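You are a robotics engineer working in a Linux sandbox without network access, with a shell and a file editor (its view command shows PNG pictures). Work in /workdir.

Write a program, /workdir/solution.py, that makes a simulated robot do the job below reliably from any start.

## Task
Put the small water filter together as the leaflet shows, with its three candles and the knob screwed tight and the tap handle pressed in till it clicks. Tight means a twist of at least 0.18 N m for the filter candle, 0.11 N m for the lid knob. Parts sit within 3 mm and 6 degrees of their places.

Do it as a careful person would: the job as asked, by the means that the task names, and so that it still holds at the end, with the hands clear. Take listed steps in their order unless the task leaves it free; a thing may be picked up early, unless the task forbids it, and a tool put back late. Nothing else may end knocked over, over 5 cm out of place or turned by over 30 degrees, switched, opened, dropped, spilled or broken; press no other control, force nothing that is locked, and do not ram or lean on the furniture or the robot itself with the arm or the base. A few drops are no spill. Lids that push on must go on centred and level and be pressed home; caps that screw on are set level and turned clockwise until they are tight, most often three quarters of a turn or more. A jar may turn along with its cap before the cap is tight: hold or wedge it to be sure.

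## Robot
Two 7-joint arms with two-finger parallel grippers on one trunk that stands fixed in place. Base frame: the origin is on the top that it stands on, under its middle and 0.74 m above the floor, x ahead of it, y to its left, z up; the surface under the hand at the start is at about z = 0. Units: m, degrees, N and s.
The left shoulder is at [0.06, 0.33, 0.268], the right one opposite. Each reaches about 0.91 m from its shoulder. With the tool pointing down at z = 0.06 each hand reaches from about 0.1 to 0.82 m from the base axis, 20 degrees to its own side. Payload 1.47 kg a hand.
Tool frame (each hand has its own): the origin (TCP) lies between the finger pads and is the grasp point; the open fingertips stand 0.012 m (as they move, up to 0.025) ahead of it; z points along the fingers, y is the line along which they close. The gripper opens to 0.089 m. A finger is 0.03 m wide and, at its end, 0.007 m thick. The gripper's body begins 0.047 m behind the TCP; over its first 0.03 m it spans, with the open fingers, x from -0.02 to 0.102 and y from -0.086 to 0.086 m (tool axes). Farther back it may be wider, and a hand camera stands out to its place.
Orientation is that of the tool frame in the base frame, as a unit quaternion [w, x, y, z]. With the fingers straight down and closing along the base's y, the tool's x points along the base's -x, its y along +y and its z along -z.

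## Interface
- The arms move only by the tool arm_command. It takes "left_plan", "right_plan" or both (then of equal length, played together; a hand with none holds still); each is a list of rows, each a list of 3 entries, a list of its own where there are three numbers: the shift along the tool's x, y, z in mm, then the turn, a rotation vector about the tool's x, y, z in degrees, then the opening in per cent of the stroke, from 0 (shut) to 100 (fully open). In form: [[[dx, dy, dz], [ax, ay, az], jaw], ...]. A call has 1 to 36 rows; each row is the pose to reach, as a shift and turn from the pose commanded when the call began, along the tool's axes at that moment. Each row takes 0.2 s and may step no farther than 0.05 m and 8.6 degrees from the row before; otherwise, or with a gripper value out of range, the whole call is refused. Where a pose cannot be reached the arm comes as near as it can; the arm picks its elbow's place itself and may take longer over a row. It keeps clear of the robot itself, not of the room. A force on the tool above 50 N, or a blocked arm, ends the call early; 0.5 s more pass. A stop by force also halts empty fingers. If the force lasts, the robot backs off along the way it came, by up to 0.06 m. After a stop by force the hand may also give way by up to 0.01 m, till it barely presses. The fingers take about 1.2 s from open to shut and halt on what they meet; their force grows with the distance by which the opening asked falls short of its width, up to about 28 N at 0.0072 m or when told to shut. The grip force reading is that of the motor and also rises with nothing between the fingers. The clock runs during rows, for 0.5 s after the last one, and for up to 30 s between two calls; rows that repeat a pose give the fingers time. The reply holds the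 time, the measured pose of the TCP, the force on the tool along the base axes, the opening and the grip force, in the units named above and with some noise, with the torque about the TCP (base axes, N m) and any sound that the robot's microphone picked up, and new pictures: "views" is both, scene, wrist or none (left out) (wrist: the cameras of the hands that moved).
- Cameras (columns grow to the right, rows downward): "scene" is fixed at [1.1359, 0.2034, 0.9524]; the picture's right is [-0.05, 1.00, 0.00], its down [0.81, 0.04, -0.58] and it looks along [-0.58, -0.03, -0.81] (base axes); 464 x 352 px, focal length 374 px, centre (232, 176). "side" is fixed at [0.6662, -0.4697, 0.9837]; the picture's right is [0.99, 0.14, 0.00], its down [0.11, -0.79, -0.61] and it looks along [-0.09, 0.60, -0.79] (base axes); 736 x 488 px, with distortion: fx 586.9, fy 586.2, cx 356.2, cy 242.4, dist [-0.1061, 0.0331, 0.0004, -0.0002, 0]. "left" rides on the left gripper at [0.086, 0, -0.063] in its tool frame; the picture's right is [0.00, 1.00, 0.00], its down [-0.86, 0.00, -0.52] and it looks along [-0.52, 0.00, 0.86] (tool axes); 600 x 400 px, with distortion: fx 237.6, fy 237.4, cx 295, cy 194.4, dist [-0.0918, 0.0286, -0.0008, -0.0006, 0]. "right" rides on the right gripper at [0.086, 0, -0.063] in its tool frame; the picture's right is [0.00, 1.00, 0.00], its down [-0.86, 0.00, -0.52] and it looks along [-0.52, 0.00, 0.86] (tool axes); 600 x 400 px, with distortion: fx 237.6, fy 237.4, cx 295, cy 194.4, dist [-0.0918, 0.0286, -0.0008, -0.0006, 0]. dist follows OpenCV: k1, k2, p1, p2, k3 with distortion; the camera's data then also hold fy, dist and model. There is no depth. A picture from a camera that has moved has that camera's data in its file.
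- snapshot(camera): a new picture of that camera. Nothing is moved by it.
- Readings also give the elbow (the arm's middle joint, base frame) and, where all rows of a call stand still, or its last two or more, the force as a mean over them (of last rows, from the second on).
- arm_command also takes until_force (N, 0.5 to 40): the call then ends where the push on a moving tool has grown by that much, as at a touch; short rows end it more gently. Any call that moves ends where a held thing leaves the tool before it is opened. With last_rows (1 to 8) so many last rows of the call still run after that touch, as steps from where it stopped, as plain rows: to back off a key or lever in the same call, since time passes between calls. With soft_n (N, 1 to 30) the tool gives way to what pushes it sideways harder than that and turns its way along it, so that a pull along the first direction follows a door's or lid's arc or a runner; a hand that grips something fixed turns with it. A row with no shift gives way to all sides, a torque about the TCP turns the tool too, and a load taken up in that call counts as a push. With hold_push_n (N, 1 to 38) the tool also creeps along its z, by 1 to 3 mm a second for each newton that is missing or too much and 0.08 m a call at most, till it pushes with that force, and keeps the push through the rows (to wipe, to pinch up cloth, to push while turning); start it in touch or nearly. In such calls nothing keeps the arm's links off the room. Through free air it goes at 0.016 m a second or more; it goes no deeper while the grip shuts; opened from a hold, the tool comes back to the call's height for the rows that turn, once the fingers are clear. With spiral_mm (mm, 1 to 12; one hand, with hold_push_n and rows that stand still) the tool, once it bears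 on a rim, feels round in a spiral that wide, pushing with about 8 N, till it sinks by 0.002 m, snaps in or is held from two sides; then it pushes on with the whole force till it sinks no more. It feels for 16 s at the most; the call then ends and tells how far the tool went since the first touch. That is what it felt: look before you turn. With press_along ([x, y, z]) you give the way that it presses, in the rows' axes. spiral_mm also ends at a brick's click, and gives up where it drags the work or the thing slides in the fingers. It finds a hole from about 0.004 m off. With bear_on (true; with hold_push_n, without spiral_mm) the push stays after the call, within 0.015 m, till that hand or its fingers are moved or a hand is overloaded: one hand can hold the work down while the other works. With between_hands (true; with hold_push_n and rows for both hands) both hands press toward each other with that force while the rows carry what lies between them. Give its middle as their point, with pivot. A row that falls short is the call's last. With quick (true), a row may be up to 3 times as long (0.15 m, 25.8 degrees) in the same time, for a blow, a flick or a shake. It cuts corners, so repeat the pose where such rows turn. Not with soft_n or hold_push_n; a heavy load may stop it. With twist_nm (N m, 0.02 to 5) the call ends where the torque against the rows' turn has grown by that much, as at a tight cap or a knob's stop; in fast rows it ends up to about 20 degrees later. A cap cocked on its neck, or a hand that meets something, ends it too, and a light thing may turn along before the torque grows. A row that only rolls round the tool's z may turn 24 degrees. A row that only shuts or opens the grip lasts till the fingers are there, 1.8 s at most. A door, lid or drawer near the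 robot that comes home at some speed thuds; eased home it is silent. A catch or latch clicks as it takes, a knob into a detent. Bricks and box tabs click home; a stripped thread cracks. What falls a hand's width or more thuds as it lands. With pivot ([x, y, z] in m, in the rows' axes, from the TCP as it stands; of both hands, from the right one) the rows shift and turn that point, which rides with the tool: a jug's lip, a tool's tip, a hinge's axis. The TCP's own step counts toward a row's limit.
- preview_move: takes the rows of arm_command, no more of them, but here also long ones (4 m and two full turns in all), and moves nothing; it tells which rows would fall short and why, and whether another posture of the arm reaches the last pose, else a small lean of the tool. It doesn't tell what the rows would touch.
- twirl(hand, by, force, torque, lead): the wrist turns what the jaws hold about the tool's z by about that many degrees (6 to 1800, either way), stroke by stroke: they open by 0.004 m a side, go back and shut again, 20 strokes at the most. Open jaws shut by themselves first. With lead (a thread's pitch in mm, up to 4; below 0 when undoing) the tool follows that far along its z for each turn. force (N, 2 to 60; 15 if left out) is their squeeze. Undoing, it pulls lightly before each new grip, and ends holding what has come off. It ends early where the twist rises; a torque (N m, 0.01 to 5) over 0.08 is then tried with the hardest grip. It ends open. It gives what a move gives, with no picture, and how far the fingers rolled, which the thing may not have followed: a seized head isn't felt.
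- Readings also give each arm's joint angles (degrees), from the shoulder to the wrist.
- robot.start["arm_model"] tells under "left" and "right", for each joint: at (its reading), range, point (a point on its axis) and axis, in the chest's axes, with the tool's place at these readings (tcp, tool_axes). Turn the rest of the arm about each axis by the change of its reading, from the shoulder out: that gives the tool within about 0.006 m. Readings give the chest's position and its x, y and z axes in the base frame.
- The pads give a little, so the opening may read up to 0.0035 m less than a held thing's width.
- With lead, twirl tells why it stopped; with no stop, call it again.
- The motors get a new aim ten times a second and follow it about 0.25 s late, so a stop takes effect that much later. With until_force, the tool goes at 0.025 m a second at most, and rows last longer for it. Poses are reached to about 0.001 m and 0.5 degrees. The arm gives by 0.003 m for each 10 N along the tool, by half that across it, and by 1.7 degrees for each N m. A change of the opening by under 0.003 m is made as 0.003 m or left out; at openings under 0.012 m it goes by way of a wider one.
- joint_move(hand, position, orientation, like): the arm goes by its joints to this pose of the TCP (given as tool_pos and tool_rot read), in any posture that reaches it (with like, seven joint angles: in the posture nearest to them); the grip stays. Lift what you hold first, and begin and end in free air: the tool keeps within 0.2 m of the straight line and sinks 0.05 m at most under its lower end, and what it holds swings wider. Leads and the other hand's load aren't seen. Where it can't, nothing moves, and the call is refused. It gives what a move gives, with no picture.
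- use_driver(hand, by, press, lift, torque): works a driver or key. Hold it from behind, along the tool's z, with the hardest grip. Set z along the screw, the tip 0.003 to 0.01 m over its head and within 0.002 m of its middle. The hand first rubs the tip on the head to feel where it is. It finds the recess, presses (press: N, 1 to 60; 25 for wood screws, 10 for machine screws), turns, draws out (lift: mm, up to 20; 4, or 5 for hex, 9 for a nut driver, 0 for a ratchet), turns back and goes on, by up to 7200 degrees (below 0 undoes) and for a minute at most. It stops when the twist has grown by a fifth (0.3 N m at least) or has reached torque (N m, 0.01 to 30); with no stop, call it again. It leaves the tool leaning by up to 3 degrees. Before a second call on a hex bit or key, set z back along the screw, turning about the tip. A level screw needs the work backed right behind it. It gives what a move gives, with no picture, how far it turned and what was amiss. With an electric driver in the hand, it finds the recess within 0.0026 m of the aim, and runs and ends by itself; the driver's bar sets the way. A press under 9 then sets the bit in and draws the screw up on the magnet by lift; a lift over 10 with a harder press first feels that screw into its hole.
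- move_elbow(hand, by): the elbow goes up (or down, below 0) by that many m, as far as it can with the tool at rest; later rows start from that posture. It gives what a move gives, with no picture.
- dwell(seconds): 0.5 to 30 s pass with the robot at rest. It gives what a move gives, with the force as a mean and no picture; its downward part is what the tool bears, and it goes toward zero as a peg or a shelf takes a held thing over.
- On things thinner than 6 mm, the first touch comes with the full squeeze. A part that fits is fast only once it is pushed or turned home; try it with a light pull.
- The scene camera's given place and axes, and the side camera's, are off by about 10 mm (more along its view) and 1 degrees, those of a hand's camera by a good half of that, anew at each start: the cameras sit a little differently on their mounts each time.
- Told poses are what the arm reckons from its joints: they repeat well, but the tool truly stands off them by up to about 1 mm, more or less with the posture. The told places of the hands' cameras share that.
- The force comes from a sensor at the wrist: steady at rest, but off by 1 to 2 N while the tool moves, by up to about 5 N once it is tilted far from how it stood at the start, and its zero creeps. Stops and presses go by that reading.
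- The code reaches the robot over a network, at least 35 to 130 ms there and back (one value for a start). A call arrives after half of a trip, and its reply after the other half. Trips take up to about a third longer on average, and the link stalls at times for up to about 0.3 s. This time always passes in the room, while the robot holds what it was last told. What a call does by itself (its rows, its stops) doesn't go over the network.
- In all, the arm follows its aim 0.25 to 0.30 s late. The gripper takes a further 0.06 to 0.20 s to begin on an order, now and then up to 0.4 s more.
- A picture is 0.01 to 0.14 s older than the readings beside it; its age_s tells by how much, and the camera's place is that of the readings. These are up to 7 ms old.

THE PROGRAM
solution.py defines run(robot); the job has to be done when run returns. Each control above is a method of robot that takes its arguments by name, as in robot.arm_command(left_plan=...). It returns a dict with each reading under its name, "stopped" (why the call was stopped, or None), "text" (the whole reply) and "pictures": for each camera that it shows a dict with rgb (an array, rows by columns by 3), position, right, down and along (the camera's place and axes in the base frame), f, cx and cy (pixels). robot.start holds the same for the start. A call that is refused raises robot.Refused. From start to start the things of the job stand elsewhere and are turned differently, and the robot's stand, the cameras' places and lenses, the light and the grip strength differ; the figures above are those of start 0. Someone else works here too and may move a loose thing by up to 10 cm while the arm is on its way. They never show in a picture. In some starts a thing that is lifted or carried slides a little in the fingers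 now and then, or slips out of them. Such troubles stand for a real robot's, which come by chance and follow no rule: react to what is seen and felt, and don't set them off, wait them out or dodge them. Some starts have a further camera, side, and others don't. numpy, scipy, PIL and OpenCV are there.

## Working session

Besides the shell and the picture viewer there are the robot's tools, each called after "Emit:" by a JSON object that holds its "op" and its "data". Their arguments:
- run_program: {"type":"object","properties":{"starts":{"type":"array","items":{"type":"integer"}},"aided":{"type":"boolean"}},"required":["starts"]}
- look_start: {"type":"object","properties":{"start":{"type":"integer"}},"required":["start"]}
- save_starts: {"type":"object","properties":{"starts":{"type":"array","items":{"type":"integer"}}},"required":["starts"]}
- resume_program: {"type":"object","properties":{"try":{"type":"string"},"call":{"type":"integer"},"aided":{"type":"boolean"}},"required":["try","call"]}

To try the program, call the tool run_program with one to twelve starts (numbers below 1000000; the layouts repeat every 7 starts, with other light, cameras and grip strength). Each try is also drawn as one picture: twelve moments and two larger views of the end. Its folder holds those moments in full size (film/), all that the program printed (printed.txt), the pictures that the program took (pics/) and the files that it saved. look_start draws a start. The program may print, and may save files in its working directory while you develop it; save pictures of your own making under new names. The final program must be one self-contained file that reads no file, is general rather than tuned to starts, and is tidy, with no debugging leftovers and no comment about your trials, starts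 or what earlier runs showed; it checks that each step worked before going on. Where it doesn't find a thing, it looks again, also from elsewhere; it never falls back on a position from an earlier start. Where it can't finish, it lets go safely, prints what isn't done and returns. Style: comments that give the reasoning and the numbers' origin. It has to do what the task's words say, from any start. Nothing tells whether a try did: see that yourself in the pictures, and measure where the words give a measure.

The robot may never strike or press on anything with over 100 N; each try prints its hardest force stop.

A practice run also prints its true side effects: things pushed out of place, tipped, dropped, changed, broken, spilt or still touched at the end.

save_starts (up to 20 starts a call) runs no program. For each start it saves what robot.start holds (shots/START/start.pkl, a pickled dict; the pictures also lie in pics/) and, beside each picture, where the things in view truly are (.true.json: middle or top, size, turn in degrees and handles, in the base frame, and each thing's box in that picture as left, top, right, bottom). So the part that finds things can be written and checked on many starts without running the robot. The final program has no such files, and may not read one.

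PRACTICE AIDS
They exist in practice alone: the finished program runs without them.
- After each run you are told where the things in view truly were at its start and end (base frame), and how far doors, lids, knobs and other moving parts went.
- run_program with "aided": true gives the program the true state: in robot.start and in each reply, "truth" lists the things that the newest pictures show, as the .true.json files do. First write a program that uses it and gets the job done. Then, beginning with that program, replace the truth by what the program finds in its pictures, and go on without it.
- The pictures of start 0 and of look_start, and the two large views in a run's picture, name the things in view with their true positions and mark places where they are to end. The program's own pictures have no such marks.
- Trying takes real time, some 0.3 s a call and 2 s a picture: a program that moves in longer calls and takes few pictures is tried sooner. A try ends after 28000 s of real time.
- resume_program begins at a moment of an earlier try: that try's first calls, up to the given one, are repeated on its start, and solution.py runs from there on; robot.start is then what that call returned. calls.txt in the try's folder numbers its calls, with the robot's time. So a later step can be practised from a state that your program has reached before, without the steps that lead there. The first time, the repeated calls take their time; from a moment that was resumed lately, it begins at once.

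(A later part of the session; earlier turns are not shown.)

```bash
cd /workdir && cat src/c_parts.py src/c2_fallen.py
```

```text
# ---------------------------------------------------------------------------------------------
# The parts. Their sizes, in mm, were measured in calibrated pictures.
# ---------------------------------------------------------------------------------------------

TAP_OUT = 117.5     # from the tank's axis to the tap's bore
STUD_OUT = 36       # from the plate's middle to each of its three studs
STUDS = [STUD_OUT * unit(angle) for angle in (0, 120, 240)]
HEXAGON = [14 * unit(angle) for angle in range(-30, 330, 60)]


class Grip:
    """tip: the fingertips' height above the part's foot. width: the part's there. opening: the
    fingers' on their way there. yaws: the tool's, counted from the part's."""

    def __init__(self, tip, width, opening, yaws=range(0, 360, 10)):
        self.tip, self.width, self.opening, self.yaws = tip * MM, width * MM, opening * MM, yaws


class Kind:
    """radius, height: its bulk. marks: see Survey.score. outline: its edges. grips: the best first.
    period: the turn after which it looks the same, if its yaw matters. neck: above which height it is how slim."""

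    def __init__(self, name, radius, height, marks, outline, grips=(), period=None, neck=None):
        self.name, self.radius, self.height = name, radius * MM, height * MM
        self.marks, self.outline, self.grips, self.period = marks, outline, grips, period
        self.posts = np.array([(radius, neck[0]), (neck[1], height)] if neck else [(radius, height)]) * MM


TANK = Kind("tank", 72, 135, [("grey", 0, 66, 135, 1), ("grey", 58, 68, 135, 1), ("table", 77, 86, 135, 0.8)],
            [circle(72, 135, "warm")])
CHAMBER = Kind("chamber", 67.5, 115, [("tint", 60, 66, 15, 0.75), ("tint", 60, 66, 100, 0.75), ("table", 72, 80, 100, 0.5)],
               [circle(67.5, 115, "cold", 115)], [Grip(95, 4.8, 24)])
STRAINER = Kind("strainer", 70, 24, [("grey", 0, 66, 24, 1), ("pale", 0, 45, 8, 0.9), ("table", 76, 85, 24, 0.9)],
                [circle(70, 24, "warm", None)], [Grip(8, 14, 32)])
GASKET = Kind("gasket", 67, 9, [("black", 61, 66, 8, 0.8), ("black", 0, 50, 8, -1)],
              [circle(67, 9, "dark", None), circle(59.5, 9, "dark", 9, hole=True)], [Grip(3, 8.8, 22)])
PLATE = Kind("plate", 72, 34, [("pale", 0, 66, 24, 1), ("spot", 31, 41, 24, 0.15), ("table", 77, 86, 24, 0.9)],
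             [circle(72, 30, "warm")] + [circle(6, 30, "light", None, stud) for stud in STUDS],
             [Grip(17.5, 14, 30, range(0, 360, 60))], 120)      # the fingers pass between the studs
LID = Kind("lid", 72, 44, [("pale", 0, 69, 8, 1), ("spot", 25, 60, 8, -0.15), ("table", 77, 86, 8, 0.9)],
           [circle(72, 12, "warm", 3)], [Grip(21.5, 17.5, 36)], neck=(17, 9))
CARTRIDGE = Kind("cartridge", 32, 97, [("grey", 0, 29, 35, 1), ("pale", 0, 5, 86, 1), ("table", 40, 48, 24, 0.8)],
                 [circle(32, 35, "warm", None)], [Grip(70, 14, 36)], neck=(35, 7))
CANDLE = Kind("candle", 20, 86, [("blue", 0, 10, 86, 1), ("pale", 0, 12, 35, 0.5), ("table", 27, 34, 86, 0.5)],
              [circle(20, 72, "warm", None), polygon(HEXAGON, 86, "cold", None)], [Grip(48, 38.4, 54)], 60, (72, 14))
SEAL = Kind("seal", 15, 8, [("red", 7, 13, 8, 1), ("table", 21, 27, 0, 0.8)],
            [circle(15, 8, "warm", 8)], [Grip(1.7, 26.7, 44)])
KNOB = Kind("knob", 17, 22, [("black", 0, 13, 15, 1), ("table", 24, 30, 15, 0.7)],
            [circle(16.7, 22, "dark", 22)], [Grip(6.5, 33.5, 48)])
HANDLE = Kind("handle", 19, 36, [("blue", 0, 6, 24, 1), ("table", 23, 29, 24, 0.8)],
              [polygon([(19, -5), (19, 5), (-19, 5), (-19, -5)], 36, "cold", 16, (0.08, 0.14, 0.2, 0.8, 0.86, 0.92))],
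              [Grip(25, 38, 47, (90, 270)), Grip(25, 10, 20, (0, 180))], 180)

TAP = circle(11.3, 62, "dark", None, (TAP_OUT, 0), arc=(-130, 140))
STUD = circle(6, 0, "light", None)
STEM = circle(7, 97, "light", None)
HANDLE_IN_TAP = polygon([(TAP_OUT + 5, -19), (TAP_OUT + 5, 19), (TAP_OUT - 5, 19), (TAP_OUT - 5, -19)], 82, "cold", 16,
                        (0.08, 0.14, 0.2, 0.8, 0.86, 0.92))


class Part:
    def __init__(self, kind, pose):
        self.kind, self.pose = kind, np.array(pose, float)

    @property
    def xy(self):
        return self.pose[:2].copy()

    @property
    def top(self):
        return self.pose[Z] + self.kind.height

    @property
    def posts(self):
        return [(*self.xy, radius, self.pose[Z] + top) for radius, top in self.kind.posts]


def identify(survey, kind, others, foot=0.0, allowed=True):
    """The likeliest place for such a part, off the other parts, where its edges are found too."""
    score = survey.score(kind.marks, foot) * allowed
    for other in others:
        score[cells_within(other.xy, other.kind.radius + 0.7 * kind.radius)] = 0
    best, found = 0.58, None
    for _ in range(4):
        value, xy = peak(score)
        if value <= best:
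            break
        score[cells_within(xy, max(0.02, kind.radius / 2))] = 0
        top = point(xy, foot + kind.height)
        views = sorted((view for view in survey.views if view.shows(view.project(top))),
                       key=lambda view: norm(view.pos[:2] - xy))[:3]
        pose, share = measure(views, kind.outline, [*xy, foot, 0, 0, 0], (X, Y, YAW), 6 * MM, kind.period)
        if value * (0.6 + 0.4 * share) > best:
            best, found = value * (0.6 + 0.4 * share), Part(kind, pose if share > 0.6 else [*xy, *pose[2:]])
    return found


def tap_direction(survey, xy):
    """The tap is the one black thing that stands out from the tank's wall, 40 to 60 mm up."""
    angles = np.arange(0, 360, 2)
    black = 0
    for out, z in ((92, 0.04), (TAP_OUT, 0.05)):
        cells = (xy + out * MM * np.array([unit(angle) for angle in angles]) - GRID[0, 0]) / CELL
        black = black + ndimage.map_coordinates(survey.share("black", 0, 0.007, z), cells.T, order=1)
    return angles[np.argmax(ndimage.gaussian_filter1d(black, 1, mode="wrap"))]


LEAFLET = (0.42, 0.193, 0.265)      # its width, and how far its top edge lies behind and above its foot


def find_leaflet(survey):
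    """The middle of the leaflet's foot and the way it leans: paper on its slope, table before and beside it.

    The floor is as pale as the paper: only the table beside the leaflet tells it from the table's edge."""
    width, depth, height = LEAFLET
    table = survey.share("table", 0, 0.012, 0)
    marks = [(table, a * width, -0.02) for a in (-0.45, -0.25, 0, 0.25, 0.45)]
    marks += [(table, a * (width / 2 + 0.025), back) for a in (-1, 1) for back in (0, 0.025, 0.05)]
    for z in (0.024, 0.086):
        paper = survey.share("pale", 0, 0.012, z)
        marks += [(paper, a * width, z * depth / height) for a in (-0.46, -0.25, 0, 0.25, 0.46)]
    best = (0, None, None)
    for lean in range(0, 360, 3):
        score = sum(ndimage.shift(layer, np.round(-(unit(lean - 90) * along + unit(lean) * back) / CELL), order=0)
                    for layer, along, back in marks) / len(marks)
        best = max(best, (*peak(score), lean), key=lambda entry: entry[0])
    return best


# ---------------------------------------------------------------------------------------------
# Parts that have fallen over. They may lie anyhow, so their whole silhouettes are matched.
# ---------------------------------------------------------------------------------------------

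def drum(radius, low, high, layer):
    return np.array([point(radius * unit(angle), z) for angle in range(0, 360, 30) for z in (low, high)]) * MM, layer


def tube(inner, outer, height, layer):
    return [(np.array([point(radius * unit(angle + step), z) for radius in (inner, outer) for step in (0, 30)
                       for z in (0, height)]) * MM, layer) for angle in range(0, 360, 30)]


class Shape:
    """pieces: convex solids and their colours. middle: the height of its bulk. rests: the tilts at
    which it can lie still. marks: as in Survey.score, but true however it lies.

    holds: where the pads' middle goes (across and along its axis), its width there and the opening.
    slant: a tilt from which it surely drops back onto its foot."""

    def __init__(self, pieces, middle, rests, marks, holds, slant):
        self.middle, self.rests, self.marks, self.slant = middle * MM, rests, marks, slant
        self.pieces = [(points - self.middle * UP, layer) for points, layer in pieces]
        self.points = np.vstack([points for points, _ in self.pieces])
        self.holds = [(np.array([0, y, z - middle]) * MM, Grip(0, width, opening)) for y, z, width, opening in holds]

    def height(self, axes):
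        """Of its middle, when it touches the table."""
        return -(self.points @ axes[2]).min()


BAR = np.array([(x, y, z) for x in (-5, 5) for y in (-19, 19) for z in (20, 36)]) * MM, "blue"
SHAPES = {
    CHAMBER: Shape(tube(64, 67.5, 115, "tint"), 57.5, (90,), [("tint", 0, 66, 67, 0.6), ("table", 90, 105, 67, 0.5)],
                   [(-64.5, 110, 7, 28), (64.5, 110, 7, 28)], 4),
    GASKET: Shape(tube(60, 68, 9, "black"), 4.5, (8, 15), [("black", 55, 71, 20, 0.4), ("black", 0, 45, 20, -1)],
                  [(-63, 15, 8.8, 22), (63, 15, 8.8, 22)], 4),
    PLATE: Shape([drum(68, 0, 9, "grey"), drum(73, 9, 30, "grey")], 17, (10,), PLATE.marks, [(0, 30, 14, 24)], 4),
    LID: Shape([drum(57, 0, 9, "grey"), drum(73, 9, 12, "grey")], 9, (10,), LID.marks, [(0, 33, 17.5, 32)], 4),
    STRAINER: Shape([drum(63, 0, 20, "grey"), drum(71, 20, 24, "grey")], 12, (10,), STRAINER.marks, [(0, 20, 14, 30)], 4),
    CARTRIDGE: Shape([drum(32, 0, 35, "grey"), drum(7, 35, 97, "grey")], 17.5, (90, 112),
                     [("grey", 0, 18, 32, 1), ("table", 45, 60, 32, 0.6)], [(0, 75, 14, 28)], 10),
    CANDLE: Shape([drum(20, 0, 14, "blue"), drum(20, 14, 72, "pale"), drum(13, 72, 86, "blue")], 43, (90,),
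                  [("pale", 0, 14, 25, 1), ("blue", 30, 42, 25, 0.2)], [(0, 55, 39, 50), (0, 35, 39, 50), (0, 92, 26, 36)], 4),
    SEAL: Shape([drum(15, 0, 8, "red")], 4, (42, 90), [("red", 0, 12, 12, 0.6)], [(0, 4, 27, 40)], 35),
    KNOB: Shape([drum(8.5, 0, 7, "dull"), drum(17, 7, 20, "dull"), drum(15, 20, 22, "dull")], 14, (39, 84, 180),
                [("black", 0, 14, 15, 0.7), ("table", 24, 30, 15, 0.6)], [(0, 15, 33, 45)], 10),
    HANDLE: Shape([drum(5.5, 0, 16, "blue"), drum(10.5, 16, 20, "blue"), BAR], 24, (110, 180),
                  [("blue", 0, 9, 12, 1), ("table", 26, 32, 12, 0.6)], [(0, 29, 38, 48), (0, 36, 38, 48)], 3)}
LEVELS = (0.0, 0.012, 0.024)    # the table, the lid or the plate's floor, and the strainer's rim


class Lying:
    """A part whose axis may be tilted toward a heading."""

    def __init__(self, kind, middle, heading, tilt):
        self.kind, self.shape, self.middle = kind, SHAPES[kind], np.array(middle, float)
        self.heading, self.tilt = heading + 180 * (wrap(tilt) < 0), abs(wrap(tilt))
        self.xy, self.axes = self.middle[:2], turn(UP, self.heading) @ turn([0, 1, 0], self.tilt)
        self.foot = self.middle - self.shape.middle * self.axes[:, 2]

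    @property
    def top(self):
        return self.middle[2] + self.shape.height(-self.axes)

    @property
    def posts(self):
        inset = min(self.kind.radius, self.kind.height / 2)
        return [(*(self.foot + along * self.axes[:, 2])[:2], self.kind.radius, self.top)
                for along in np.linspace(inset, self.kind.height - inset, 4)]

    def readings(self):
        """The ways to think of it: either end may be its top, and on its foot or its head it has no heading."""
        if self.kind in (CHAMBER, SEAL) and self.tilt > 60:
            return [self, Lying(self.kind, self.middle, self.heading + 180, 180 - self.tilt)]
        if not 15 < self.tilt < 165 and self.kind.radius < 0.06 or self.tilt == 0:
            step = {HANDLE: 180, PLATE: 60}.get(self.kind, 20)
            return [Lying(self.kind, self.middle, self.heading + side, 180 * (self.tilt > 90)) for side in range(0, 360, step)]
        return [self]


RING = 10       # pixels round a silhouette that should not have its colour
INSET = 0.8     # pixels by which a painted silhouette comes out wider than the patch in a picture


def likeness(views, part):
    """How well the part's silhouettes and the patches of its colours cover each other, from 0 to 1."""
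    pieces = [(part.middle + points @ part.axes.T, layer) for points, layer in part.shape.pieces]
    layers = sorted({layer for _, layer in pieces})
    scores = []
    for view in views:
        pieces.sort(key=lambda piece: -norm(piece[0].mean(0) - view.pos))
        pixels = view.project(np.vstack([points for points, _ in pieces]))
        low = np.clip(pixels.min(0) - RING, 0, None).astype(int)
        high = np.minimum(pixels.max(0) + RING, (view.picture["rgb"].shape[1], FINGER_ROW)).astype(int)
        if (high - low).min() < RING + 4:
            return 0.0
        window = np.s_[low[1]:high[1], low[0]:high[0]]
        paint, first = np.zeros((high - low)[::-1], np.uint8), 0
        for points, layer in pieces:
            corners = pixels[first:first + len(points)] - low
            spokes = corners - corners.mean(0)
            corners -= INSET * spokes / (np.linalg.norm(spokes, axis=1, keepdims=True) + 1e-9)
            hull = cv2.convexHull(np.round(corners * 16).astype(np.int32))
            cv2.fillConvexPoly(paint, hull, 1 + layers.index(layer), cv2.LINE_8, 4)
            first += len(points)
        around = cv2.dilate(paint, np.ones((2 * RING + 1,) * 2, np.uint8)) * (paint == 0)
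        hit, spill = (np.array([view.layers[layer][window][area == 1 + n].sum() for n, layer in enumerate(layers)])
                      for area in (paint, around))
        size = np.bincount(paint.ravel(), minlength=1 + len(layers))[1:]
        scores.append(np.sqrt(hit / (size + spill + 1)).mean() ** 2)       # each of its colours has to be there
    return float(np.mean(scores))


def climb(score, start, steps, tries):
    simplex = start + np.vstack([np.zeros(len(steps)), np.diag(steps)])
    best = minimize(lambda x: -score(x), start, method="Nelder-Mead", options=dict(initial_simplex=simplex, maxfev=tries))
    return -best.fun, best.x


def find_lie(views, kind, xy):
    """How a part near xy stands or lies: the likeness, and the part."""
    shape, found = SHAPES[kind], []
    for tilt, level in [(0, level) for level in LEVELS] + [(tilt, 0) for tilt in shape.rests]:
        z = level + shape.height(turn([0, 1, 0], tilt))

        def resting(x):
            return likeness(views, Lying(kind, point(x, z), x[2], tilt))

        def leaning(x):     # on a neighbour it may lie a little otherwise
            return likeness(views, Lying(kind, x[:3], *x[3:])) - 0.001 * abs(x[4] - tilt) - 2 * abs(x[2] - z) - level

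        seeds = [[*xy, heading] for heading in range(0, 360 if tilt else 180, 45)]
        _, (x, y, heading) = max((climb(resting, np.array(seed), (5 * MM, 5 * MM, 20), 40) for seed in seeds), key=lambda best: best[0])
        found.append(climb(leaning, np.array([x, y, z, heading, tilt]), (2 * MM, 2 * MM, 4 * MM, 8, 6), 150))
    value, pose = max(found, key=lambda best: best[0])
    LOG("lie", kind.name, [(round(float(p[4])), round(float(v), 2)) for v, p in found], pose[:3] * 1000, pose[3:])
    return value, Lying(kind, pose[:3], *pose[3:])


def find_stray(survey, kind, allowed):
    """The likeliest place for a part that has been moved or has fallen, if it is in sight."""
    score, best, found = np.maximum(survey.score(SHAPES[kind].marks), survey.score(kind.marks)) * allowed, 0.35, None
    for _ in range(5):
        value, xy = peak(score)
        if value < 0.8 * best:
            break
        score[cells_within(xy, max(0.025, kind.radius))] = 0
        views = sorted((view for view in survey.views if view.shows(view.project(point(xy, SHAPES[kind].middle)))),
                       key=lambda view: norm(view.pos[:2] - xy))[:4]
        LOG("stray", kind.name, round(value, 2), xy * 1000, len(views))
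        if len(views) > 1:
            like, part = find_lie(views, kind, xy)
            like *= 0.7 + 0.3 * value
            if like > best and allowed[cells_within(part.xy, CELL)].any():
                best, found = like, part
    return found
```

```bash
cd /workdir && cat src/b_vision.py dev/harness.py
```

```text
# ---------------------------------------------------------------------------------------------
# Pictures of the left hand camera
# ---------------------------------------------------------------------------------------------

CAMERA_AT = (0.086, 0.063)      # ahead of the TCP along the tool's x, and above it
FINGER_ROW = 225                # below this picture row the fingers may be in view


class Eye:
    """What has to be learnt about the camera: its true mounting, and the table's colour in it."""

    def __init__(self, picture, arm):
        # The pictures' told places lie some 2 mm off those that the told tool poses imply. It is the
        # tool that has to meet the things, so the camera is placed from the tool's pose.
        self.place = arm.rot.T @ (picture["position"] - arm.pos)
        self.axes = Rotation.from_matrix(arm.rot.T @ np.stack([picture[k] for k in ("right", "down", "along")], 1)).as_matrix()
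        self.mount = np.zeros(6)    # shift along the camera's own axes, and turn about them in radians
        self.table = np.ones(3)

    def learn_table(self, pictures):
        """The table is the one large surface that is greener than it is red."""
        pixels = np.concatenate([cv2.blur(p["rgb"], (5, 5))[:FINGER_ROW:4, ::4].reshape(-1, 3) for p in pictures])
        pixels = pixels[pixels[:, 1] > 40].astype(float)
        redness = np.log((pixels[:, 0] + 3) / (pixels[:, 1] + 3))
        split = np.percentile(redness, [15, 85]).mean()
        self.table = np.median(pixels[redness < split], axis=0)


def ramp(value, low, high):
    return np.clip((value - low) / (high - low), 0, 1)


class View:
    """One picture, with layers that tell its colours apart, measured against the table's colour."""

    def __init__(self, picture, eye):
        self.picture, self.eye = picture, eye
        self.tool_pos, self.tool_rot = picture["tool"]
        rgb = cv2.GaussianBlur(picture["rgb"].astype(np.float32), (0, 0), 0.8)
        r, g, b = np.moveaxis((rgb + 3) / (eye.table + 3).astype(np.float32), -1, 0)
        red, blue, light = np.log(r / g), np.log(b / g), np.log(g)
        # Against the table, grey things have a log red of 0.2 and black ones a log light of -1.5;
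        # seals have a red of 1.2; hard blue plastic has a blue of 0.55, the clear chamber one of 0.08.
        plain = ramp(red, 0.7, 0.5) * ramp(blue, 0.35, 0.25)
        black = ramp(light, -0.9, -1.2) * plain
        tint = ramp(blue - red, 0.05, 0.11) * ramp(blue, 0.35, 0.25)
        grey = ramp(red, 0.06, 0.12) * plain
        self.layers = {
            "table": ramp(red, 0.12, 0.06) * ramp(blue - red, 0.11, 0.05) * (1 - black),
            "grey": np.maximum(grey, black), "pale": grey * (1 - black), "black": black, "tint": tint,
            "dull": np.maximum(grey, ramp(light, -0.7, -1.0) * plain), "red": ramp(red, 0.5, 0.8), "blue": ramp(blue, 0.25, 0.4),
            "spot": grey * ramp(light - cv2.blur(light, (25, 25)), 0.1, 0.25),
            # Edges are traced in layers that mix linearly, so that blur doesn't move them.
            # "warm" and "cold" vanish on the table whatever the shadows on it.
            "warm": (r - g) * 4, "cold": (b - r) * 3, "light": g, "dark": -g}

    @property
    def pos(self):
        return self.tool_pos + self.tool_rot @ (self.eye.place + self.eye.axes @ self.eye.mount[:3])

    @property
    def rot(self):
        return self.tool_rot @ self.eye.axes @ Rotation.from_rotvec(self.eye.mount[3:]).as_matrix()

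    def project(self, points):
        p = self.picture
        q = (points - self.pos) @ self.rot
        depth = np.maximum(q[..., 2], 1e-3)
        x, y = np.clip(q[..., 0] / depth, -2, 2), np.clip(q[..., 1] / depth, -2, 2)
        k1, k2, p1, p2, k3 = p.get("dist", np.zeros(5))
        s = x * x + y * y
        gain = 1 + s * (k1 + s * (k2 + s * k3))
        return np.stack([p["cx"] + p["f"] * (x * gain + 2 * p1 * x * y + p2 * (s + 2 * x * x)),
                         p["cy"] + p.get("fy", p["f"]) * (y * gain + p1 * (s + 2 * y * y) + 2 * p2 * x * y)], -1)

    def shows(self, pixels):
        u, v = pixels[..., 0], pixels[..., 1]
        return (u > 2) & (u < self.picture["rgb"].shape[1] - 3) & (v > 2) & (v < FINGER_ROW)

    def sample(self, layer, pixels):
        return ndimage.map_coordinates(self.layers[layer], [pixels[..., 1], pixels[..., 0]], order=1, mode="nearest")


# ---------------------------------------------------------------------------------------------
# Finding things roughly: all pictures are laid on level planes, where a thing's colours
# coincide only at its true place and height.
# ---------------------------------------------------------------------------------------------

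CELL = 3 * MM
GRID = np.stack(np.meshgrid(np.arange(0.0, 0.95, CELL), np.arange(-0.45, 0.72, CELL), indexing="ij"), -1)


class Survey:
    def __init__(self, views):
        self.views, self.planes = views, {}

    def plane(self, layer, z):
        """The layer's weighted sum over all views on the plane at height z, and the weights."""
        if z not in self.planes:
            self.planes[z] = []
            for view in self.views:
                points = np.dstack([GRID, np.full(GRID.shape[:2], z)])
                pixels = view.project(points).astype(np.float32)
                rays = points - view.pos
                steep = -rays[..., 2] / np.linalg.norm(rays, axis=-1)
                # Slanting looks count for little: in them tall things hide their neighbours.
                self.planes[z].append((pixels, (view.shows(pixels) * ramp(steep, 0.45, 1) ** 2).astype(np.float32)))
        total = sum(weight * cv2.remap(view.layers[layer], pixels, None, cv2.INTER_LINEAR)
                    for view, (pixels, weight) in zip(self.views, self.planes[z]))
        return total, sum(weight for _, weight in self.planes[z])

    def share(self, layer, inner, outer, z):
        """For every cell: how much of the ring around it, at height z, is of that colour."""
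        steps = np.arange(-math.ceil(outer / CELL), math.ceil(outer / CELL) + 1) * CELL
        radius = np.hypot(*np.meshgrid(steps, steps))
        ring = ((radius >= inner) & (radius <= outer)).astype(np.float32)
        total, weight = (cv2.filter2D(m, -1, ring / ring.sum(), borderType=cv2.BORDER_CONSTANT)
                         for m in self.plane(layer, z))
        return total / (weight + 0.02)

    def score(self, marks, foot=0.0):
        """marks: (colour, inner radius, outer radius, height, share), lengths in mm.

        The share is what to expect of that colour; one below 0 is what rules the place out."""
        return np.prod([np.clip(self.share(layer, inner * MM, outer * MM, foot + z * MM) / share + (share < 0), 0, 1)
                        for layer, inner, outer, z, share in marks], axis=0)


def cells_within(xy, radius):
    return np.linalg.norm(GRID - xy, axis=-1) < radius


def peak(score):
    """The best cell's score, and the middle of the cells around it that are nearly as good."""
    best = np.unravel_index(np.argmax(score), score.shape)
    weight = np.clip(score - 0.85 * score[best], 0, None) * cells_within(GRID[best], 0.012) + 1e-12
    return float(score[best]), (GRID * weight[..., None]).sum((0, 1)) / weight.sum()


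# ---------------------------------------------------------------------------------------------
# Measuring things finely: known edges are traced in the pictures and the pose is fitted to them.
# A pose is x, y, z (of the thing's foot), its yaw, and its tilts about x and y.
# ---------------------------------------------------------------------------------------------

X, Y, Z, YAW, TILT_X, TILT_Y = range(6)


class Edge:
    """Points of an edge with level outward normals. The layer is higher inside than outside.

    Where the wall below the edge faces the camera, the outline is that wall's foot, `wall` lower."""

    def __init__(self, points, normals, layer, wall=0.0):
        self.points, self.normals, self.layer, self.wall = np.array(points), np.array(normals), layer, wall


def circle(radius, z, layer, wall=0.0, centre=(0, 0), hole=False, arc=(0, 360)):
    """Lengths in mm. A hole's layer is higher outside its edge."""
    angles = np.radians(np.linspace(*arc, max(12, round(radius * (arc[1] - arc[0]) / 360 * 0.8)), endpoint=False))
    normals = np.stack([np.cos(angles), np.sin(angles), 0 * angles], 1)
    return Edge((point(centre, z) + radius * normals) * MM, -normals if hole else normals, layer,
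                wall and wall * MM)


def polygon(corners, z, layer, wall=0.0, along=(0.25, 0.42, 0.58, 0.75)):
    corners = np.array(corners, float)
    sides = list(zip(corners, np.roll(corners, -1, axis=0)))
    return Edge([point(a + (b - a) * t, z) * MM for a, b in sides for t in along],
                [point(unit(bearing(b - a) - 90), 0) for a, b in sides for _ in along], layer, wall and wall * MM)


def pose_axes(pose):
    return turn([1, 0, 0], pose[TILT_X]) @ turn([0, 1, 0], pose[TILT_Y]) @ turn(UP, pose[YAW])


def place(view, edge, pose):
    """The points of an edge that this view can see: in the thing's frame, in the room, and their normals."""
    axes = pose_axes(pose)
    points, normals = edge.points.copy(), edge.normals @ axes.T
    facing = ((view.pos - pose[:3] - points @ axes.T) * normals).sum(1) > 0
    if edge.wall is None:
        points, normals = points[~facing], normals[~facing]
    else:
        points[facing, 2] -= edge.wall
    return points, pose[:3] + points @ axes.T, normals


def contrast(views, outline, pose, shifts=np.zeros((1, 3))):
    """For each shift of the pose: how much the layers fall off across the outline."""
    total = np.zeros(len(shifts))
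    for view in views:
        for edge in outline:
            _, world, normals = place(view, edge, pose)
            for gap in (1.2 * MM, 2.5 * MM):
                inner, outer = (view.project(world + shifts[:, None] + side * normals) for side in (-gap, gap))
                drop = np.clip(view.sample(edge.layer, inner) - view.sample(edge.layer, outer), -0.6, 0.6)
                total += (drop * view.shows(inner) * view.shows(outer)).sum(1) / max(len(world), len(edge.points) / 3)
    return total


def trace(view, edge, pose, reach):
    """Where the edge truly runs in the picture, looking up to `reach` to either side of it.

    Returns the model's points, the pixels found for them, the metres along the normal that a
    step in the picture stands for, and how many points were in view."""
    points, world, normals = place(view, edge, pose)
    tangents = np.cross(pose_axes(pose)[:, 2], normals)
    step, span = 0.2 * MM, 5
    offsets = np.arange(-round(reach / step) - span, round(reach / step) + span + 1) * step
    strip = (world[:, None, None] + offsets[:, None, None] * normals[:, None, None]
             + np.array([-1, 0, 1])[:, None] * MM * tangents[:, None, None])
    pixels = view.project(strip)
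    seen = view.shows(pixels).all((1, 2))
    profile = view.sample(edge.layer, pixels).mean(2)
    drop = profile[:, :-2 * span] - profile[:, 2 * span:]
    offsets = offsets[span:-span]
    best = np.argmax(drop * np.exp(-0.4 * (offsets / reach) ** 2), axis=1)
    rows = np.arange(len(best))
    found = seen & (best > 0) & (best < len(offsets) - 1) & (drop[rows, best] > 0.06)
    # The middle of the slope's top part is steadier than its highest sample.
    top = np.clip(drop - 0.6 * drop[rows, best][:, None], 0, None) * (abs(offsets - offsets[best][:, None]) < 1.5 * MM)
    offset = (top * offsets).sum(1) / (top.sum(1) + 1e-9)
    at = view.project(world + offset[:, None] * normals)
    run = view.project(world + offset[:, None] * normals + MM * tangents) - at
    across = np.stack([run[:, 1], -run[:, 0]], 1)
    gauge = ((view.project(world + (offset[:, None] + MM) * normals) - at) * across).sum(1)
    return points[found], at[found], across[found] * (MM / gauge[found])[:, None], int(seen.sum())


def fit(views, things, free, reaches=(6, 3, 2), eye=None):
    """Fit the `free` entries of the poses of things = [(edges, pose)], and the eye's mounting if given.

    Returns the poses and, for each, the least share of any edge's points that lie on the model."""
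    poses = np.array([pose for _, pose in things], float)
    edges = [(k, edge) for k, (outline, _) in enumerate(things) for edge in outline]
    free, scale = list(free), np.array([MM, MM, MM, 1, 1, 1])
    for reach in reaches:
        traces = [(n, k, view, *trace(view, edge, poses[k], reach * MM))
                  for n, (k, edge) in enumerate(edges) for view in views]
        first, mount = poses.copy(), eye and eye.mount.copy()

        def misses(x):
            # Blur and bevels make an edge seem a little wider or narrower all round: x[n] allows for it.
            shifts = x[len(edges):len(edges) + len(things) * len(free)].reshape(len(things), -1)
            poses[:, free] = first[:, free] + shifts * scale[free]
            if eye:
                eye.mount = mount + x[-6:] * np.repeat([MM, 0.005], 3)
            frames = [pose_axes(pose).T for pose in poses]
            return [((view.project(poses[k, :3] + points @ frames[k]) - at) * gauge).sum(1) / MM + x[n]
                    for n, k, view, points, at, gauge, _ in traces]

        count = len(edges) + len(things) * len(free) + (6 if eye else 0)
        pull = np.where(np.arange(count) < len(edges), 2.0, 0.01)
        x = least_squares(lambda x: np.concatenate(misses(x) + [pull * x]), np.zeros(count),
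                          loss="cauchy", f_scale=reach / 8, max_nfev=30).x
        result = misses(x)
    hits, seen = np.zeros(len(edges)), np.zeros(len(edges))
    for (n, *_, in_view), miss in zip(traces, result):
        hits[n] += (abs(miss) < 0.7).sum() * (abs(x[n]) < 2.2)
        seen[n] += in_view
    shares = hits / np.maximum(seen, 6)
    return poses, [min(s for (k, _), s in zip(edges, shares) if k == thing) for thing in range(len(things))]


def measure(views, outline, pose, free=(X, Y), slack=0.0, period=None):
    """Fit one thing that may be `slack` off the given pose (twice that in height), and turned anyhow if a period is given."""
    pose = np.array(pose, float)
    steps = [np.arange(-far, far + MM, 2 * MM) if axis in free else [0] for axis, far in ((X, slack), (Y, slack), (Z, 2 * slack))]
    shifts = np.array([(x, y, z) for x in steps[X] for y in steps[Y] for z in steps[Z]])
    yaws = np.arange(0, period, 4) if period else [pose[YAW]]
    table = np.array([contrast(views, outline, [*pose[:3], yaw, *pose[4:]], shifts) for yaw in yaws])
    row, column = np.unravel_index(np.argmax(table), table.shape)
    pose[:3], pose[YAW] = pose[:3] + shifts[column], yaws[row]
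    # The coarse search hardly tells a hexagon's corners from its flats: the fit is begun at other yaws too.
    fits = [fit(views, [(outline, pose + extra * np.eye(6)[YAW])], free, (4, 2.5))
            for extra in ((0, period / 3, -period / 3) if period else (0,))]
    poses, _ = max(fits, key=lambda found: found[1][0])
    poses, shares = fit(views, [(outline, poses[0])], free, (2, 2))
    return poses[0], shares[0]


# ---- development harness (not part of the final program) ----
import pickle, os, glob, traceback, time as _time
np.set_printoptions(precision=1, suppress=True, linewidth=220)
_G = dict(n=0, step='', job=None, log=None, label='', t=0)
def _f(x):
    if isinstance(x, np.ndarray) and x.shape == (6,): return str(np.r_[x[:3] * 1000, x[3:]])
    if isinstance(x, np.ndarray) and x.size and abs(x).max() < 1: return np.array2string(x, precision=2)
    if isinstance(x, float): return '%.4g' % x
    if isinstance(x, str): return x.replace('the force on the tool changed by as much as was asked', 'UF').split('; the commanded')[0][:150]
    return str(x)
def LOG(*a):
    _G['log'].write('#%d t%.0f ' % (_G['n'], _G['t']) + ' '.join(_f(x) for x in a) + '\n'); _G['log'].flush()
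_print = print
def print(*a): LOG('PRINT', *a); _print('#%d' % _G['n'], *[_f(x) for x in a])
def SNAP(label):
    if 'truth' not in _G['job'].robot.start and label not in ('trouble', 'end'): return
    _G['label'] = label; job = _G['job']; job.view()
def MARK(job, number, name):
    _G['step'] = '%02d' % number; LOG('=====', number, name)
    P = lambda p: (p.kind.name, p.pose.copy() if isinstance(p, Part) else (p.middle, p.heading, p.tilt))
    pickle.dump(dict(n=_G['n'], number=number, eye=dict(vars(job.eye)), leaflet=job.leaflet, tabletop=np.packbits(job.tabletop), loose=[P(p) for p in job.loose], built=[P(p) for p in job.built], jaw=(job.arm.jaw, job.right.jaw)), open('state%02d.pk' % number, 'wb'))
def RESUME(job):
    _G['job'] = job
    if not FROM: return 0
    s = pickle.load(open('/workdir/runs/%s/state%02d.pk' % FROM, 'rb')); K = {k.name: k for k in LOOSE + [TANK]}
    vars(job.eye).update(s['eye']); job.leaflet = s['leaflet']; job.tabletop = np.unpackbits(s['tabletop'])[:job.tabletop.size].reshape(job.tabletop.shape) > 0; _G['n'] = s['n']
    job.rounds = 1; job.loose = [Part(K[n], p) if len(p) == 6 else Lying(K[n], *p) for n, p in s['loose']]; job.built = [Part(K[n], p) for n, p in s['built']]; job.tank = job.built[0]
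    job.arm.call('dwell', seconds=.5); job.arm.jaw, job.right.jaw = s['jaw']
    for a in (job.arm, job.right): a.goal = (a.pos, a.rot)
    return FROM[1]
_attempt = Job.attempt
def _marked(job, name, step):
    number = [n for n, _ in job.steps()].index(name)
    if number == 0: _G['first'] = RESUME(job)
    if number < _G['first']: return True
    MARK(job, number, name); return _attempt(job, name, step)
Job.attempt = _marked
class _Proxy:
    def __init__(s, r): s._r = r; s.start = r.start; s.Refused = r.Refused; s.last = {}
    def __getattr__(s, name):
        def call(**kw):
            try: o = getattr(s._r, name)(**kw)
            except s._r.Refused as e: LOG('REFUSED', name, str(e)); raise
            _G['n'] += 1; _G['t'] = o.get('time_s', _G['t']); job = _G['job']
            if name == 'snapshot':
                f = '%04d_%s%s' % (_G['n'], _G['step'], _G['label'])
                held = job.held and (job.held.kind.name, job.held_foot, job.held_axes)
                pickle.dump(dict(pic=dict(o['pictures'][kw['camera']], tool=(job.arm.pos, job.arm.rot)), truth=o.get('truth'), state=dict(s.last), eye=dict(vars(job.eye)), held=held), open(f + '.pkl', 'wb'))
                if _G['label'] and held and o.get('truth'):
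                    T = [t for t in o['truth'] if t['name'].endswith({'candle': 'filter candle', 'lid': 'filter lid'}.get(held[0], held[0]))]
                    want = job.arm.pos + job.arm.rot @ (held[1] + held[2] @ (UP * job.held.kind.height / 2))
                    if T:
                        t = min(T, key=lambda t: norm(t['centre'] - want)); LOG('   TRUTH', _G['label'], held[0], 'off', (t['centre'] - want) * 1000, 'tool', job.arm.rot.T @ (t['centre'] - want) * 1000, 'tilt', t['tilt'], 'yaw', t['yaw'])
                _G['label'] = ''
            else:
                s.last.update({k: v for k, v in o.items() if k not in ('pictures', 'text', 'truth')})
                h = 'right' if 'right_plan' in kw or kw.get('hand') == 'right' else 'left'
                _G['calls'].write('#%d t%.1f %s %s %s %s o%.1f g%s F%s M%s j7 %s %s %s\n' % (_G['n'], _G['t'], name, h[0], {k: v for k, v in kw.items() if k in ('until_force', 'hold_push_n', 'twist_nm', 'spiral_mm')} or '', np.array(o[h + '_tool_pos']) * 1000, o[h + '_opening'] * 1000, o[h + '_grasp_force'], o[h + '_force'], o[h + '_moment'], o[h + '_joint angles'][6], _f(o['stopped'] or ''), o.get('heard') or '')); _G['calls'].flush()
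                if o.get('heard'): LOG('heard', o['heard'])
            return o
        return call
_run = run
def run(robot):
    _G['log'] = open('log.txt', 'w'); _G['calls'] = open('moves.txt', 'w'); t = _time.time()
    try: _run(_Proxy(robot))
    except Exception: LOG(traceback.format_exc().replace('\n', '\n ')[-1500:].encode()); _print('EXC', traceback.format_exc()[-500:])
    _print('end at', _G['n'], _G['t'], 'real', round(_time.time() - t))
```

```bash
cd /workdir && ls runs | tail -12; grep -n "===== 11" -A12 runs/037_start104/log.txt | cut -c1-220; n=$(grep "pick gasket" runs/037_start104/log.txt | head -1 | cut -d' ' -f1); grep -A14 "^#$((${n#\#}+1)) " runs/037_start104/moves.txt | cut -c1-200; cat dev/g.sh; cat dev/w4.py; cat dev/drop3.py
```

```text
036_start20
036_start21
036_start22
036_start23
036_start26
037_start100
037_start101
037_start102
037_start103
037_start104
037_start105
037_start106
161:#739 t1097 ===== 11 the gasket
162-#747 t1107 check plate 0.77 [-0.55  0.24  0.  ] [37.9  0.   0. ]
163-#752 t1113 pick gasket 0.9792 [-0.82 -0.76] [147.4  87.3  24.    2.9   0.    0. ]
164-#762 t1127 PRINT the gasket: stopped in row 4 (left hand): the held thing left the tool
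165-#796 t1174 stray gasket 0.34 [302.9 135.5] 4
166-#796 t1174 lie gasket [(0, 0.09), (0, 0.07), (0, 0.05), (9, 0.09), (15, 0.09)] [311.2 137.9  21.9] [-44.7  15. ]
167-#796 t1174 stray gasket 0.34 [482.9 120. ] 4
168-#796 t1174 lie gasket [(0, 0.08), (0, 0.06), (0, 0.05), (8, 0.08), (15, 0.08)] [475.9 139.1  22. ] [59.7 15. ]
169-#796 t1174 stray gasket 0.29 [414.5 138.7] 4
170-#796 t1174 lie gasket [(0, 0.11), (0, 0.09), (0, 0.07), (8, 0.11), (15, 0.11)] [423.1 139.5  22. ] [273.2  15. ]
171-#796 t1174 found [('chamber', [234.0, -133.0], -1), ('lid', [696.0, 126.0], -1), ('strainer', [148.0, 87.0], -1), ('knob', [526.0, 166.0], -1)] ['gasket']
172-#805 t1204 check plate 0.72 [ 0.13 -0.15  0.  ] [37.9  0.   0. ]
173-#805 t1204 PRINT the gasket: no gasket is in sight
#753 t1115.0 arm_command l  [205.7 111.9 157. ] o22.4 g0.0 F[-0.5, 0.0, -0.2] M[-0.01, -0.1, 0.01] j7 -6.0  
#754 t1116.4 arm_command l  [204.5 111.   68.2] o22.4 g0.0 F[0.1, 0.1, -0.2] M[-0.05, 0.0, 0.02] j7 -6.5  
#755 t1117.5 dwell l  [204.1 111.3  68. ] o22.4 g0.1 F[0.0, -0.1, -0.2] M[0.0, -0.02, 0.02] j7 -6.5  
#756 t1118.3 arm_command l  [205.1 111.9  68.2] o22.4 g0.2 F[0.0, 0.1, -0.1] M[-0.03, -0.01, 0.02] j7 -6.9  
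#757 t1119.1 arm_command l  [205.1 111.9  68.1] o22.4 g0.1 F[-0.1, -0.1, -0.1] M[0.0, -0.02, 0.02] j7 -6.9  
#758 t1120.3 arm_command l {'until_force': 4} [205.5 111.   51.4] o22.4 g0.0 F[0.0, -0.1, 0.2] M[-0.01, -0.02, 0.03] j7 -5.9  
#759 t1121.8 arm_command l  [205.4 111.3  51.2] o8.7 g27.6 F[0.1, -0.2, 0.1] M[0.02, -0.02, 0.03] j7 -6.0  
#760 t1124.0 arm_command l  [204.6 111.2 317. ] o8.7 g27.6 F[0.0, -0.2, -0.7] M[0.02, -0.04, 0.03] j7 -5.7  
#761 t1126.0 joint_move l  [360.7  88.7 317.1] o6.8 g27.6 F[-0.1, -0.1, -0.5] M[0.01, -0.03, 0.01] j7 46.6  
#762 t1127.3 arm_command l  [360.2  88.8 200.2] o0.0 g20.0 F[0.0, -0.2, 0.2] M[0.01, -0.03, 0.0] j7 46.4 stopped in row 4 (left hand): the held thing left the tool 
#763 t1128.4 dwell l  [360.2  89.  200. ] o0.0 g20.6 F[-0.2, -0.1, -0.2] M[0.0, -0.06, 0.02] j7 46.4  
#765 t1129.6 dwell l  [360.2  89.  200. ] o0.0 g20.3 F[0.0, 0.0, 0.0] M[-0.02, -0.03, 0.02] j7 46.4  
#766 t1131.0 arm_command l  [360.2  88.7 315.5] o0.0 g19.9 F[-0.1, -0.2, -0.5] M[-0.01, -0.03, 0.01] j7 46.0  
#767 t1134.0 joint_move l  [451.6 274.6 329.6] o0.0 g20.2 F[-0.2, -0.1, -0.3] M[-0.01, -0.04, 0.02] j7 158.1  
#768 t1135.2 dwell l  [451.7 274.6 329.5] o0.0 g20.2 F[0.0, -0.2, -0.3] M[0.01, 0.0, 0.02] j7 158.0  
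#!/bin/bash
# g.sh run: short righting log
echo "== $1"; grep " righting\|set down\|PRINT\|STOOD\|TRUTH down\|hole\|REFUSED" /workdir/runs/$1/log.txt | sed 's/  */ /g; s/ t[0-9]* / /; s/; the commanded.*//; s/tool \[[^]]*\] //; s/\.[0-9]\([] ]\)/\1/g' | cut -c1-120
# offline: look_round + plans on a saved run
import sys,glob,pickle,time
exec(''.join(open(f'/workdir/src/{n}.py').read() for n in ('a_core','b_vision','c_parts','c2_fallen','d_bench','e_job')))
np.set_printoptions(precision=1,suppress=True,linewidth=200)
def LOG(*a): print('  ',*a)
def load(f): return pickle.load(open(f,'rb'))
def job_of(run,k):
    class R: start=load('/workdir/shots/0/start.pkl')
    job=Job(R); s=load(f'/workdir/runs/{run}/state{k:02d}.pk'); K={k.name:k for k in LOOSE+[TANK]}
    vars(job.eye).update(s['eye']); job.leaflet=s['leaflet']; job.tabletop=np.unpackbits(s['tabletop'])[:job.tabletop.size].reshape(job.tabletop.shape)>0
    job.rounds=1; job.loose=[Part(K[n],p) if len(p)==6 else Lying(K[n],*p) for n,p in s['loose']]; job.built=[Part(K[n],p) for n,p in s['built']]; job.tank=job.built[0]
    return job
if __name__=='__main__':
  for run in sys.argv[1:]:
    job=job_of(run,2); t=time.time()
    job.find_things(Survey([View(load(f)['pic'],job.eye) for f in sorted(glob.glob(f'/workdir/runs/{run}/*_02.pkl'))])); print(run,'time',time.time()-t)
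    for p in list(job.loose):
        if isinstance(p,Lying) and p.tilt>15:
            t=time.time()
            try: g,seq=job.plan_righting(p)
            except Trouble as e: print(e); continue
            L=lambda r: round(math.degrees(math.acos(-r[2,2])))*(1 if r[2,0]>0 else -1)
            print(p.kind.name,round(p.tilt),round(p.heading),g.pos*1000,'lean',L(g.rot),g.then is not None and L(g.then),job.arm.posture(g.pos,g.rot).angles,round(job.margin(g.pos,g.rot,g.grip.opening,job.beneath(p))*1000,1),round(g.grip.width*1000),[(L(q.rot),L(q.then)) for q in seq],round(time.time()-t,1))
    print([(round(v*1000),np.round(xy*1000).tolist()) for v,xy in job.free_spots()])

_pick = Job.pick
def _pick_and_drop(job, part):
    arm, kind = job.arm, part.kind
    if not hasattr(job, 'todrop'):
        job.rng = rng = np.random.default_rng(int(job.robot.start['left_tool_pos'][0] * 1e4 + job.robot.start['pictures']['left']['rgb'][::7, ::7].sum()) + SEED)
        job.todrop = [k for k, p in DROPS.items() if rng.random() < p]; print('own drops:', [k.name for k in job.todrop])
    rng = job.rng
    if kind not in job.todrop or kind in (SEAL, CANDLE) and rng.random() > 1 / (3 - len(job.parts(kind))): return _pick(job, part)
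    job.todrop.remove(kind); job.rise, rise = (lambda: None), job.rise
    def late():
        if job.held is None: rise()
    job.rise = late
    try: _pick(job, part)
    finally: del job.rise
    lean = rng.uniform(0, 8) if kind.radius > .06 else rng.uniform(8, 30)
    arm.move(job.within_reach(arm.pos + rng.uniform(.07, .15) * UP, arm.rot)); level = arm.rot
    arm.move(arm.pos, turn(point(unit(rng.uniform(0, 360)), 0), lean) @ level)
    job.held = None; arm.grip(job.grip.opening + .015); arm.call('dwell', seconds=1); arm.move(arm.pos + .03 * UP, level)
    raise Trouble(f'own drop of the {kind.name}, lean {lean:.0f}')
Job.pick = _pick_and_drop
```

```bash
cd /workdir && for r in runs/03[3-7]_start*; do grep -H "PRINT" $r/log.txt | grep -v "put together" | cut -c1-170 | head -3; done | grep -v 036_ | head -60
```

```text
runs/033_start1/log.txt:#415 t684 PRINT handle the handle does not stand up
runs/033_start1/log.txt:#665 t1114 PRINT handle the handle does not stand up
runs/033_start1/log.txt:#765 t1263 PRINT candle the candle is not where it seemed to be
runs/033_start3/log.txt:#211 t369 PRINT handle the fingers met something beside the handle
runs/033_start3/log.txt:#271 t496 PRINT handle the fingers met something beside the handle
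runs/033_start3/log.txt:#374 t673 PRINT candle stopped in row 3 (left hand): the arm was blocked (forearm on something outside); the commanded pose is now the measured on
runs/033_start4/log.txt:#272 t467 PRINT candle the fingers met something beside the candle
runs/033_start4/log.txt:#370 t644 PRINT candle the fingers met something beside the candle
runs/033_start5/log.txt:#423 t734 PRINT handle the handle does not stand up
runs/033_start5/log.txt:#681 t1203 PRINT handle the handle does not stand up
runs/034_start20/log.txt:#399 t555 PRINT candle 1: the fingers did not close on the part to be turned
runs/034_start26/log.txt:#224 t306 PRINT seal 1: the fingers did not close on the seal as they should
runs/034_start26/log.txt:#228 t309 PRINT seal 1: stopped in row 1 (left hand): the held thing left the tool
runs/034_start26/log.txt:#329 t443 PRINT seal 2: stopped in row 4 (left hand): the held thing left the tool
runs/035_start26/log.txt:#254 t343 PRINT 27 28.4/7>28.7/5 28.4/6>28.4/7 28.7/5>28.7/5 28.7/5>28.7/5 28.4/7>28.4/6 28.4/6>28.4/6 28.4/7>28.4/6 28.4/7>28.4/6 28.4/7>28.7/5 
runs/035_start26/log.txt:#284 t388 PRINT 25 27.7/10>27.7/10 27.7/9>27.7/9 27.7/9>27.7/9 27.7/10>27.7/9 27.7/9>27.7/9 27.7/9>27.7/9 27.7/9>27.7/9 27.7/11>27.7/11 27.7/10>2
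runs/035_start26/log.txt:#314 t433 PRINT 23 26.7/14>26.7/14 26.7/15>26.7/14 26.7/14>26.7/13 26.7/14>26.7/14 26.7/14>26.7/15 26.7/14>26.7/14 26.7/15>26.7/15 26.7/14>26.7/1
runs/037_start100/log.txt:#77 t125 PRINT the tap handle: the tap is not seen where it should be
runs/037_start100/log.txt:#488 t708 PRINT candle 2: stopped in row 5 (left hand): the held thing left the tool
runs/037_start101/log.txt:#332 t485 PRINT seal 3: stopped in row 1 (left hand): the held thing left the tool
runs/037_start101/log.txt:#750 t1122 PRINT the strainer: the strainer is not seen where it should be
runs/037_start104/log.txt:#92 t146 PRINT the tap handle: stopped in row 7 (left hand): the held thing left the tool
runs/037_start104/log.txt:#762 t1127 PRINT the gasket: stopped in row 4 (left hand): the held thing left the tool
runs/037_start104/log.txt:#805 t1204 PRINT the gasket: no gasket is in sight
runs/037_start105/log.txt:#72 t123 PRINT the tap handle: the tank is not seen where it should be
runs/037_start105/log.txt:#787 t1123 PRINT the knob: stopped in row 1 (left hand): the arm was blocked (hand on something outside)
runs/037_start105/log.txt:#831 t1190 PRINT the knob: stopped in row 1 (left hand): the arm was blocked (hand on something outside)
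runs/037_start106/log.txt:#143 t205 PRINT the cartridge: the fingers did not close on the cartridge as they should
```

```bash
cd /workdir && for r in runs/*_start*; do [ -f $r/moves.txt ] && grep -B2 "left the tool" $r/moves.txt | awk -v r=$(basename $r) '{print r, $0}' | sed 's/  */ /g; s/ F\[.*j7 [-0-9.]*//; s/{[^}]*}/UF/' | cut -c1-130 | grep -v -- "--$"; done | awk '{k=$1; $1=""; a[NR%3]=$0; if (NR%3==0) print k, a[1], "|", a[2], "|", a[0]}' | sed 's/arm_command/ac/g; s/stopped in row//; s/(left hand): the held.*//; s/ t[0-9.]* / /g' | cut -c1-210; ls runs | wc -l
```

```text
026_start2  #252 ac l UF [612.1 94. 26.4] o44.4 g0.1 |  #253 ac l [612.1 94. 26.6] o27.2 g8.4 |  #255 ac l [611. 94.5 91.3] o27.2 g0.0  3 
026_start2  #326 ac l [668.7 44.6 43. ] o44.4 g0.0 |  #327 ac l UF [668.3 44.7 26.3] o44.4 g0.0 |  #328 ac l [668.4 44.5 26.8] o28.0 g3.3  1 
027_start4  #309 ac l [459.2 95.7 191.7] o16.4 g0.0 |  #310 ac l UF [459.6 96. 171.5] o11.6 g12.0  1 (left hand): UF |  #311 ac l [458.2 95.3 208.5] o16.0 g0.1 stopped in row 2 
027_start5  #297 ac l [438.9 79.6 196.4] o28.1 g2.7 |  #298 dwell l [439. 79.6 196.4] o28.1 g1.9 |  #300 ac l UF [439.4 79.5 182.8] o27.5 g1.5  1 
028_start7  #283 ac l [588.5 429.3 94.4] o14.0 g28.2 |  #284 dwell l [588.6 429.3 94.4] o14.0 g27.6 |  #286 ac l [587.4 429.1 246.9] o0.0 g22.7  5 
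033_start3  #149 ac l [646.6 110.3 42.5] o44.0 g0.0 |  #150 ac l UF [646.3 110.8 27. ] o44.0 g0.1 |  #151 ac l [646.2 110.7 26.1] o28.0 g3.0  1 
034_start26  #225 dwell l [598.1 110. 26.2] o34.7 g0.1 |  #227 dwell l [598.1 110. 26.3] o32.3 g0.0 |  #228 ac l [598.2 110. 52.5] o24.8 g19.1  1 
034_start26  #326 ac l [646. -30.9 26.3] o27.7 g10.6 |  #327 dwell l [646. -30.9 26.3] o37.0 g0.3 |  #329 ac l [646.5 -30.8 135.7] o27.7 g0.1  4 
036_start26  #188 ac l [619.3 286.5 41.7] o13.9 g28.1 |  #189 dwell l [619.3 286.5 41.7] o13.9 g28.0 |  #191 ac l [618.8 286.5 145.9] o0.0 g21.5  4 
036_start26  #266 ac l [622.1 288.5 42.7] o13.9 g28.4 |  #267 dwell l [622.1 288.6 42.7] o13.9 g27.8 |  #269 ac l [620.8 288.6 187.1] o0.0 g22.6  5 
036_start26  #861 ac l [588.7 341.9 72.1] o38.3 g28.2 |  #862 dwell l [588.7 341.9 72.1] o38.3 g27.7 |  #864 ac l [588.1 342.2 199.7] o0.0 g17.2  5 
036_start26  #1035 ac l [191.5 98.4 51.6] o8.9 g28.5 |  #1036 dwell l [191.6 98.4 51.6] o8.9 g27.8 |  #1038 ac l [191.7 98.6 199.3] o0.0 g22.7  5 
037_start100  #486 ac l UF [606.1 436.2 71.5] o53.6 g0.0 |  #487 ac l [606.2 436.2 71.9] o38.8 g27.8 |  #488 ac l [605.9 436.7 216.3] o0.0 g16.7  5 
037_start101  #330 ac l [430.3 55.5 171.9] o16.8 g1.3 |  #331 ac l [430.4 55.5 171.9] o16.4 g3.4 |  #332 ac l [428.1 56.9 171.9] o16.4 g0.5  1 
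037_start104  #90 ac l [474.1 137.6 338.7] o38.0 g26.8 |  #91 joint_move l [480.1 -15. 338.6] o38.0 g26.7 |  #92 ac l [479.8 -13.1 133.3] o4.4 g1.6  7 
037_start104  #760 ac l [204.6 111.2 317. ] o8.7 g27.6 |  #761 joint_move l [360.7 88.7 317.1] o6.8 g27.6 |  #762 ac l [360.2 88.8 200.2] o0.0 g20.0  4 
80
```

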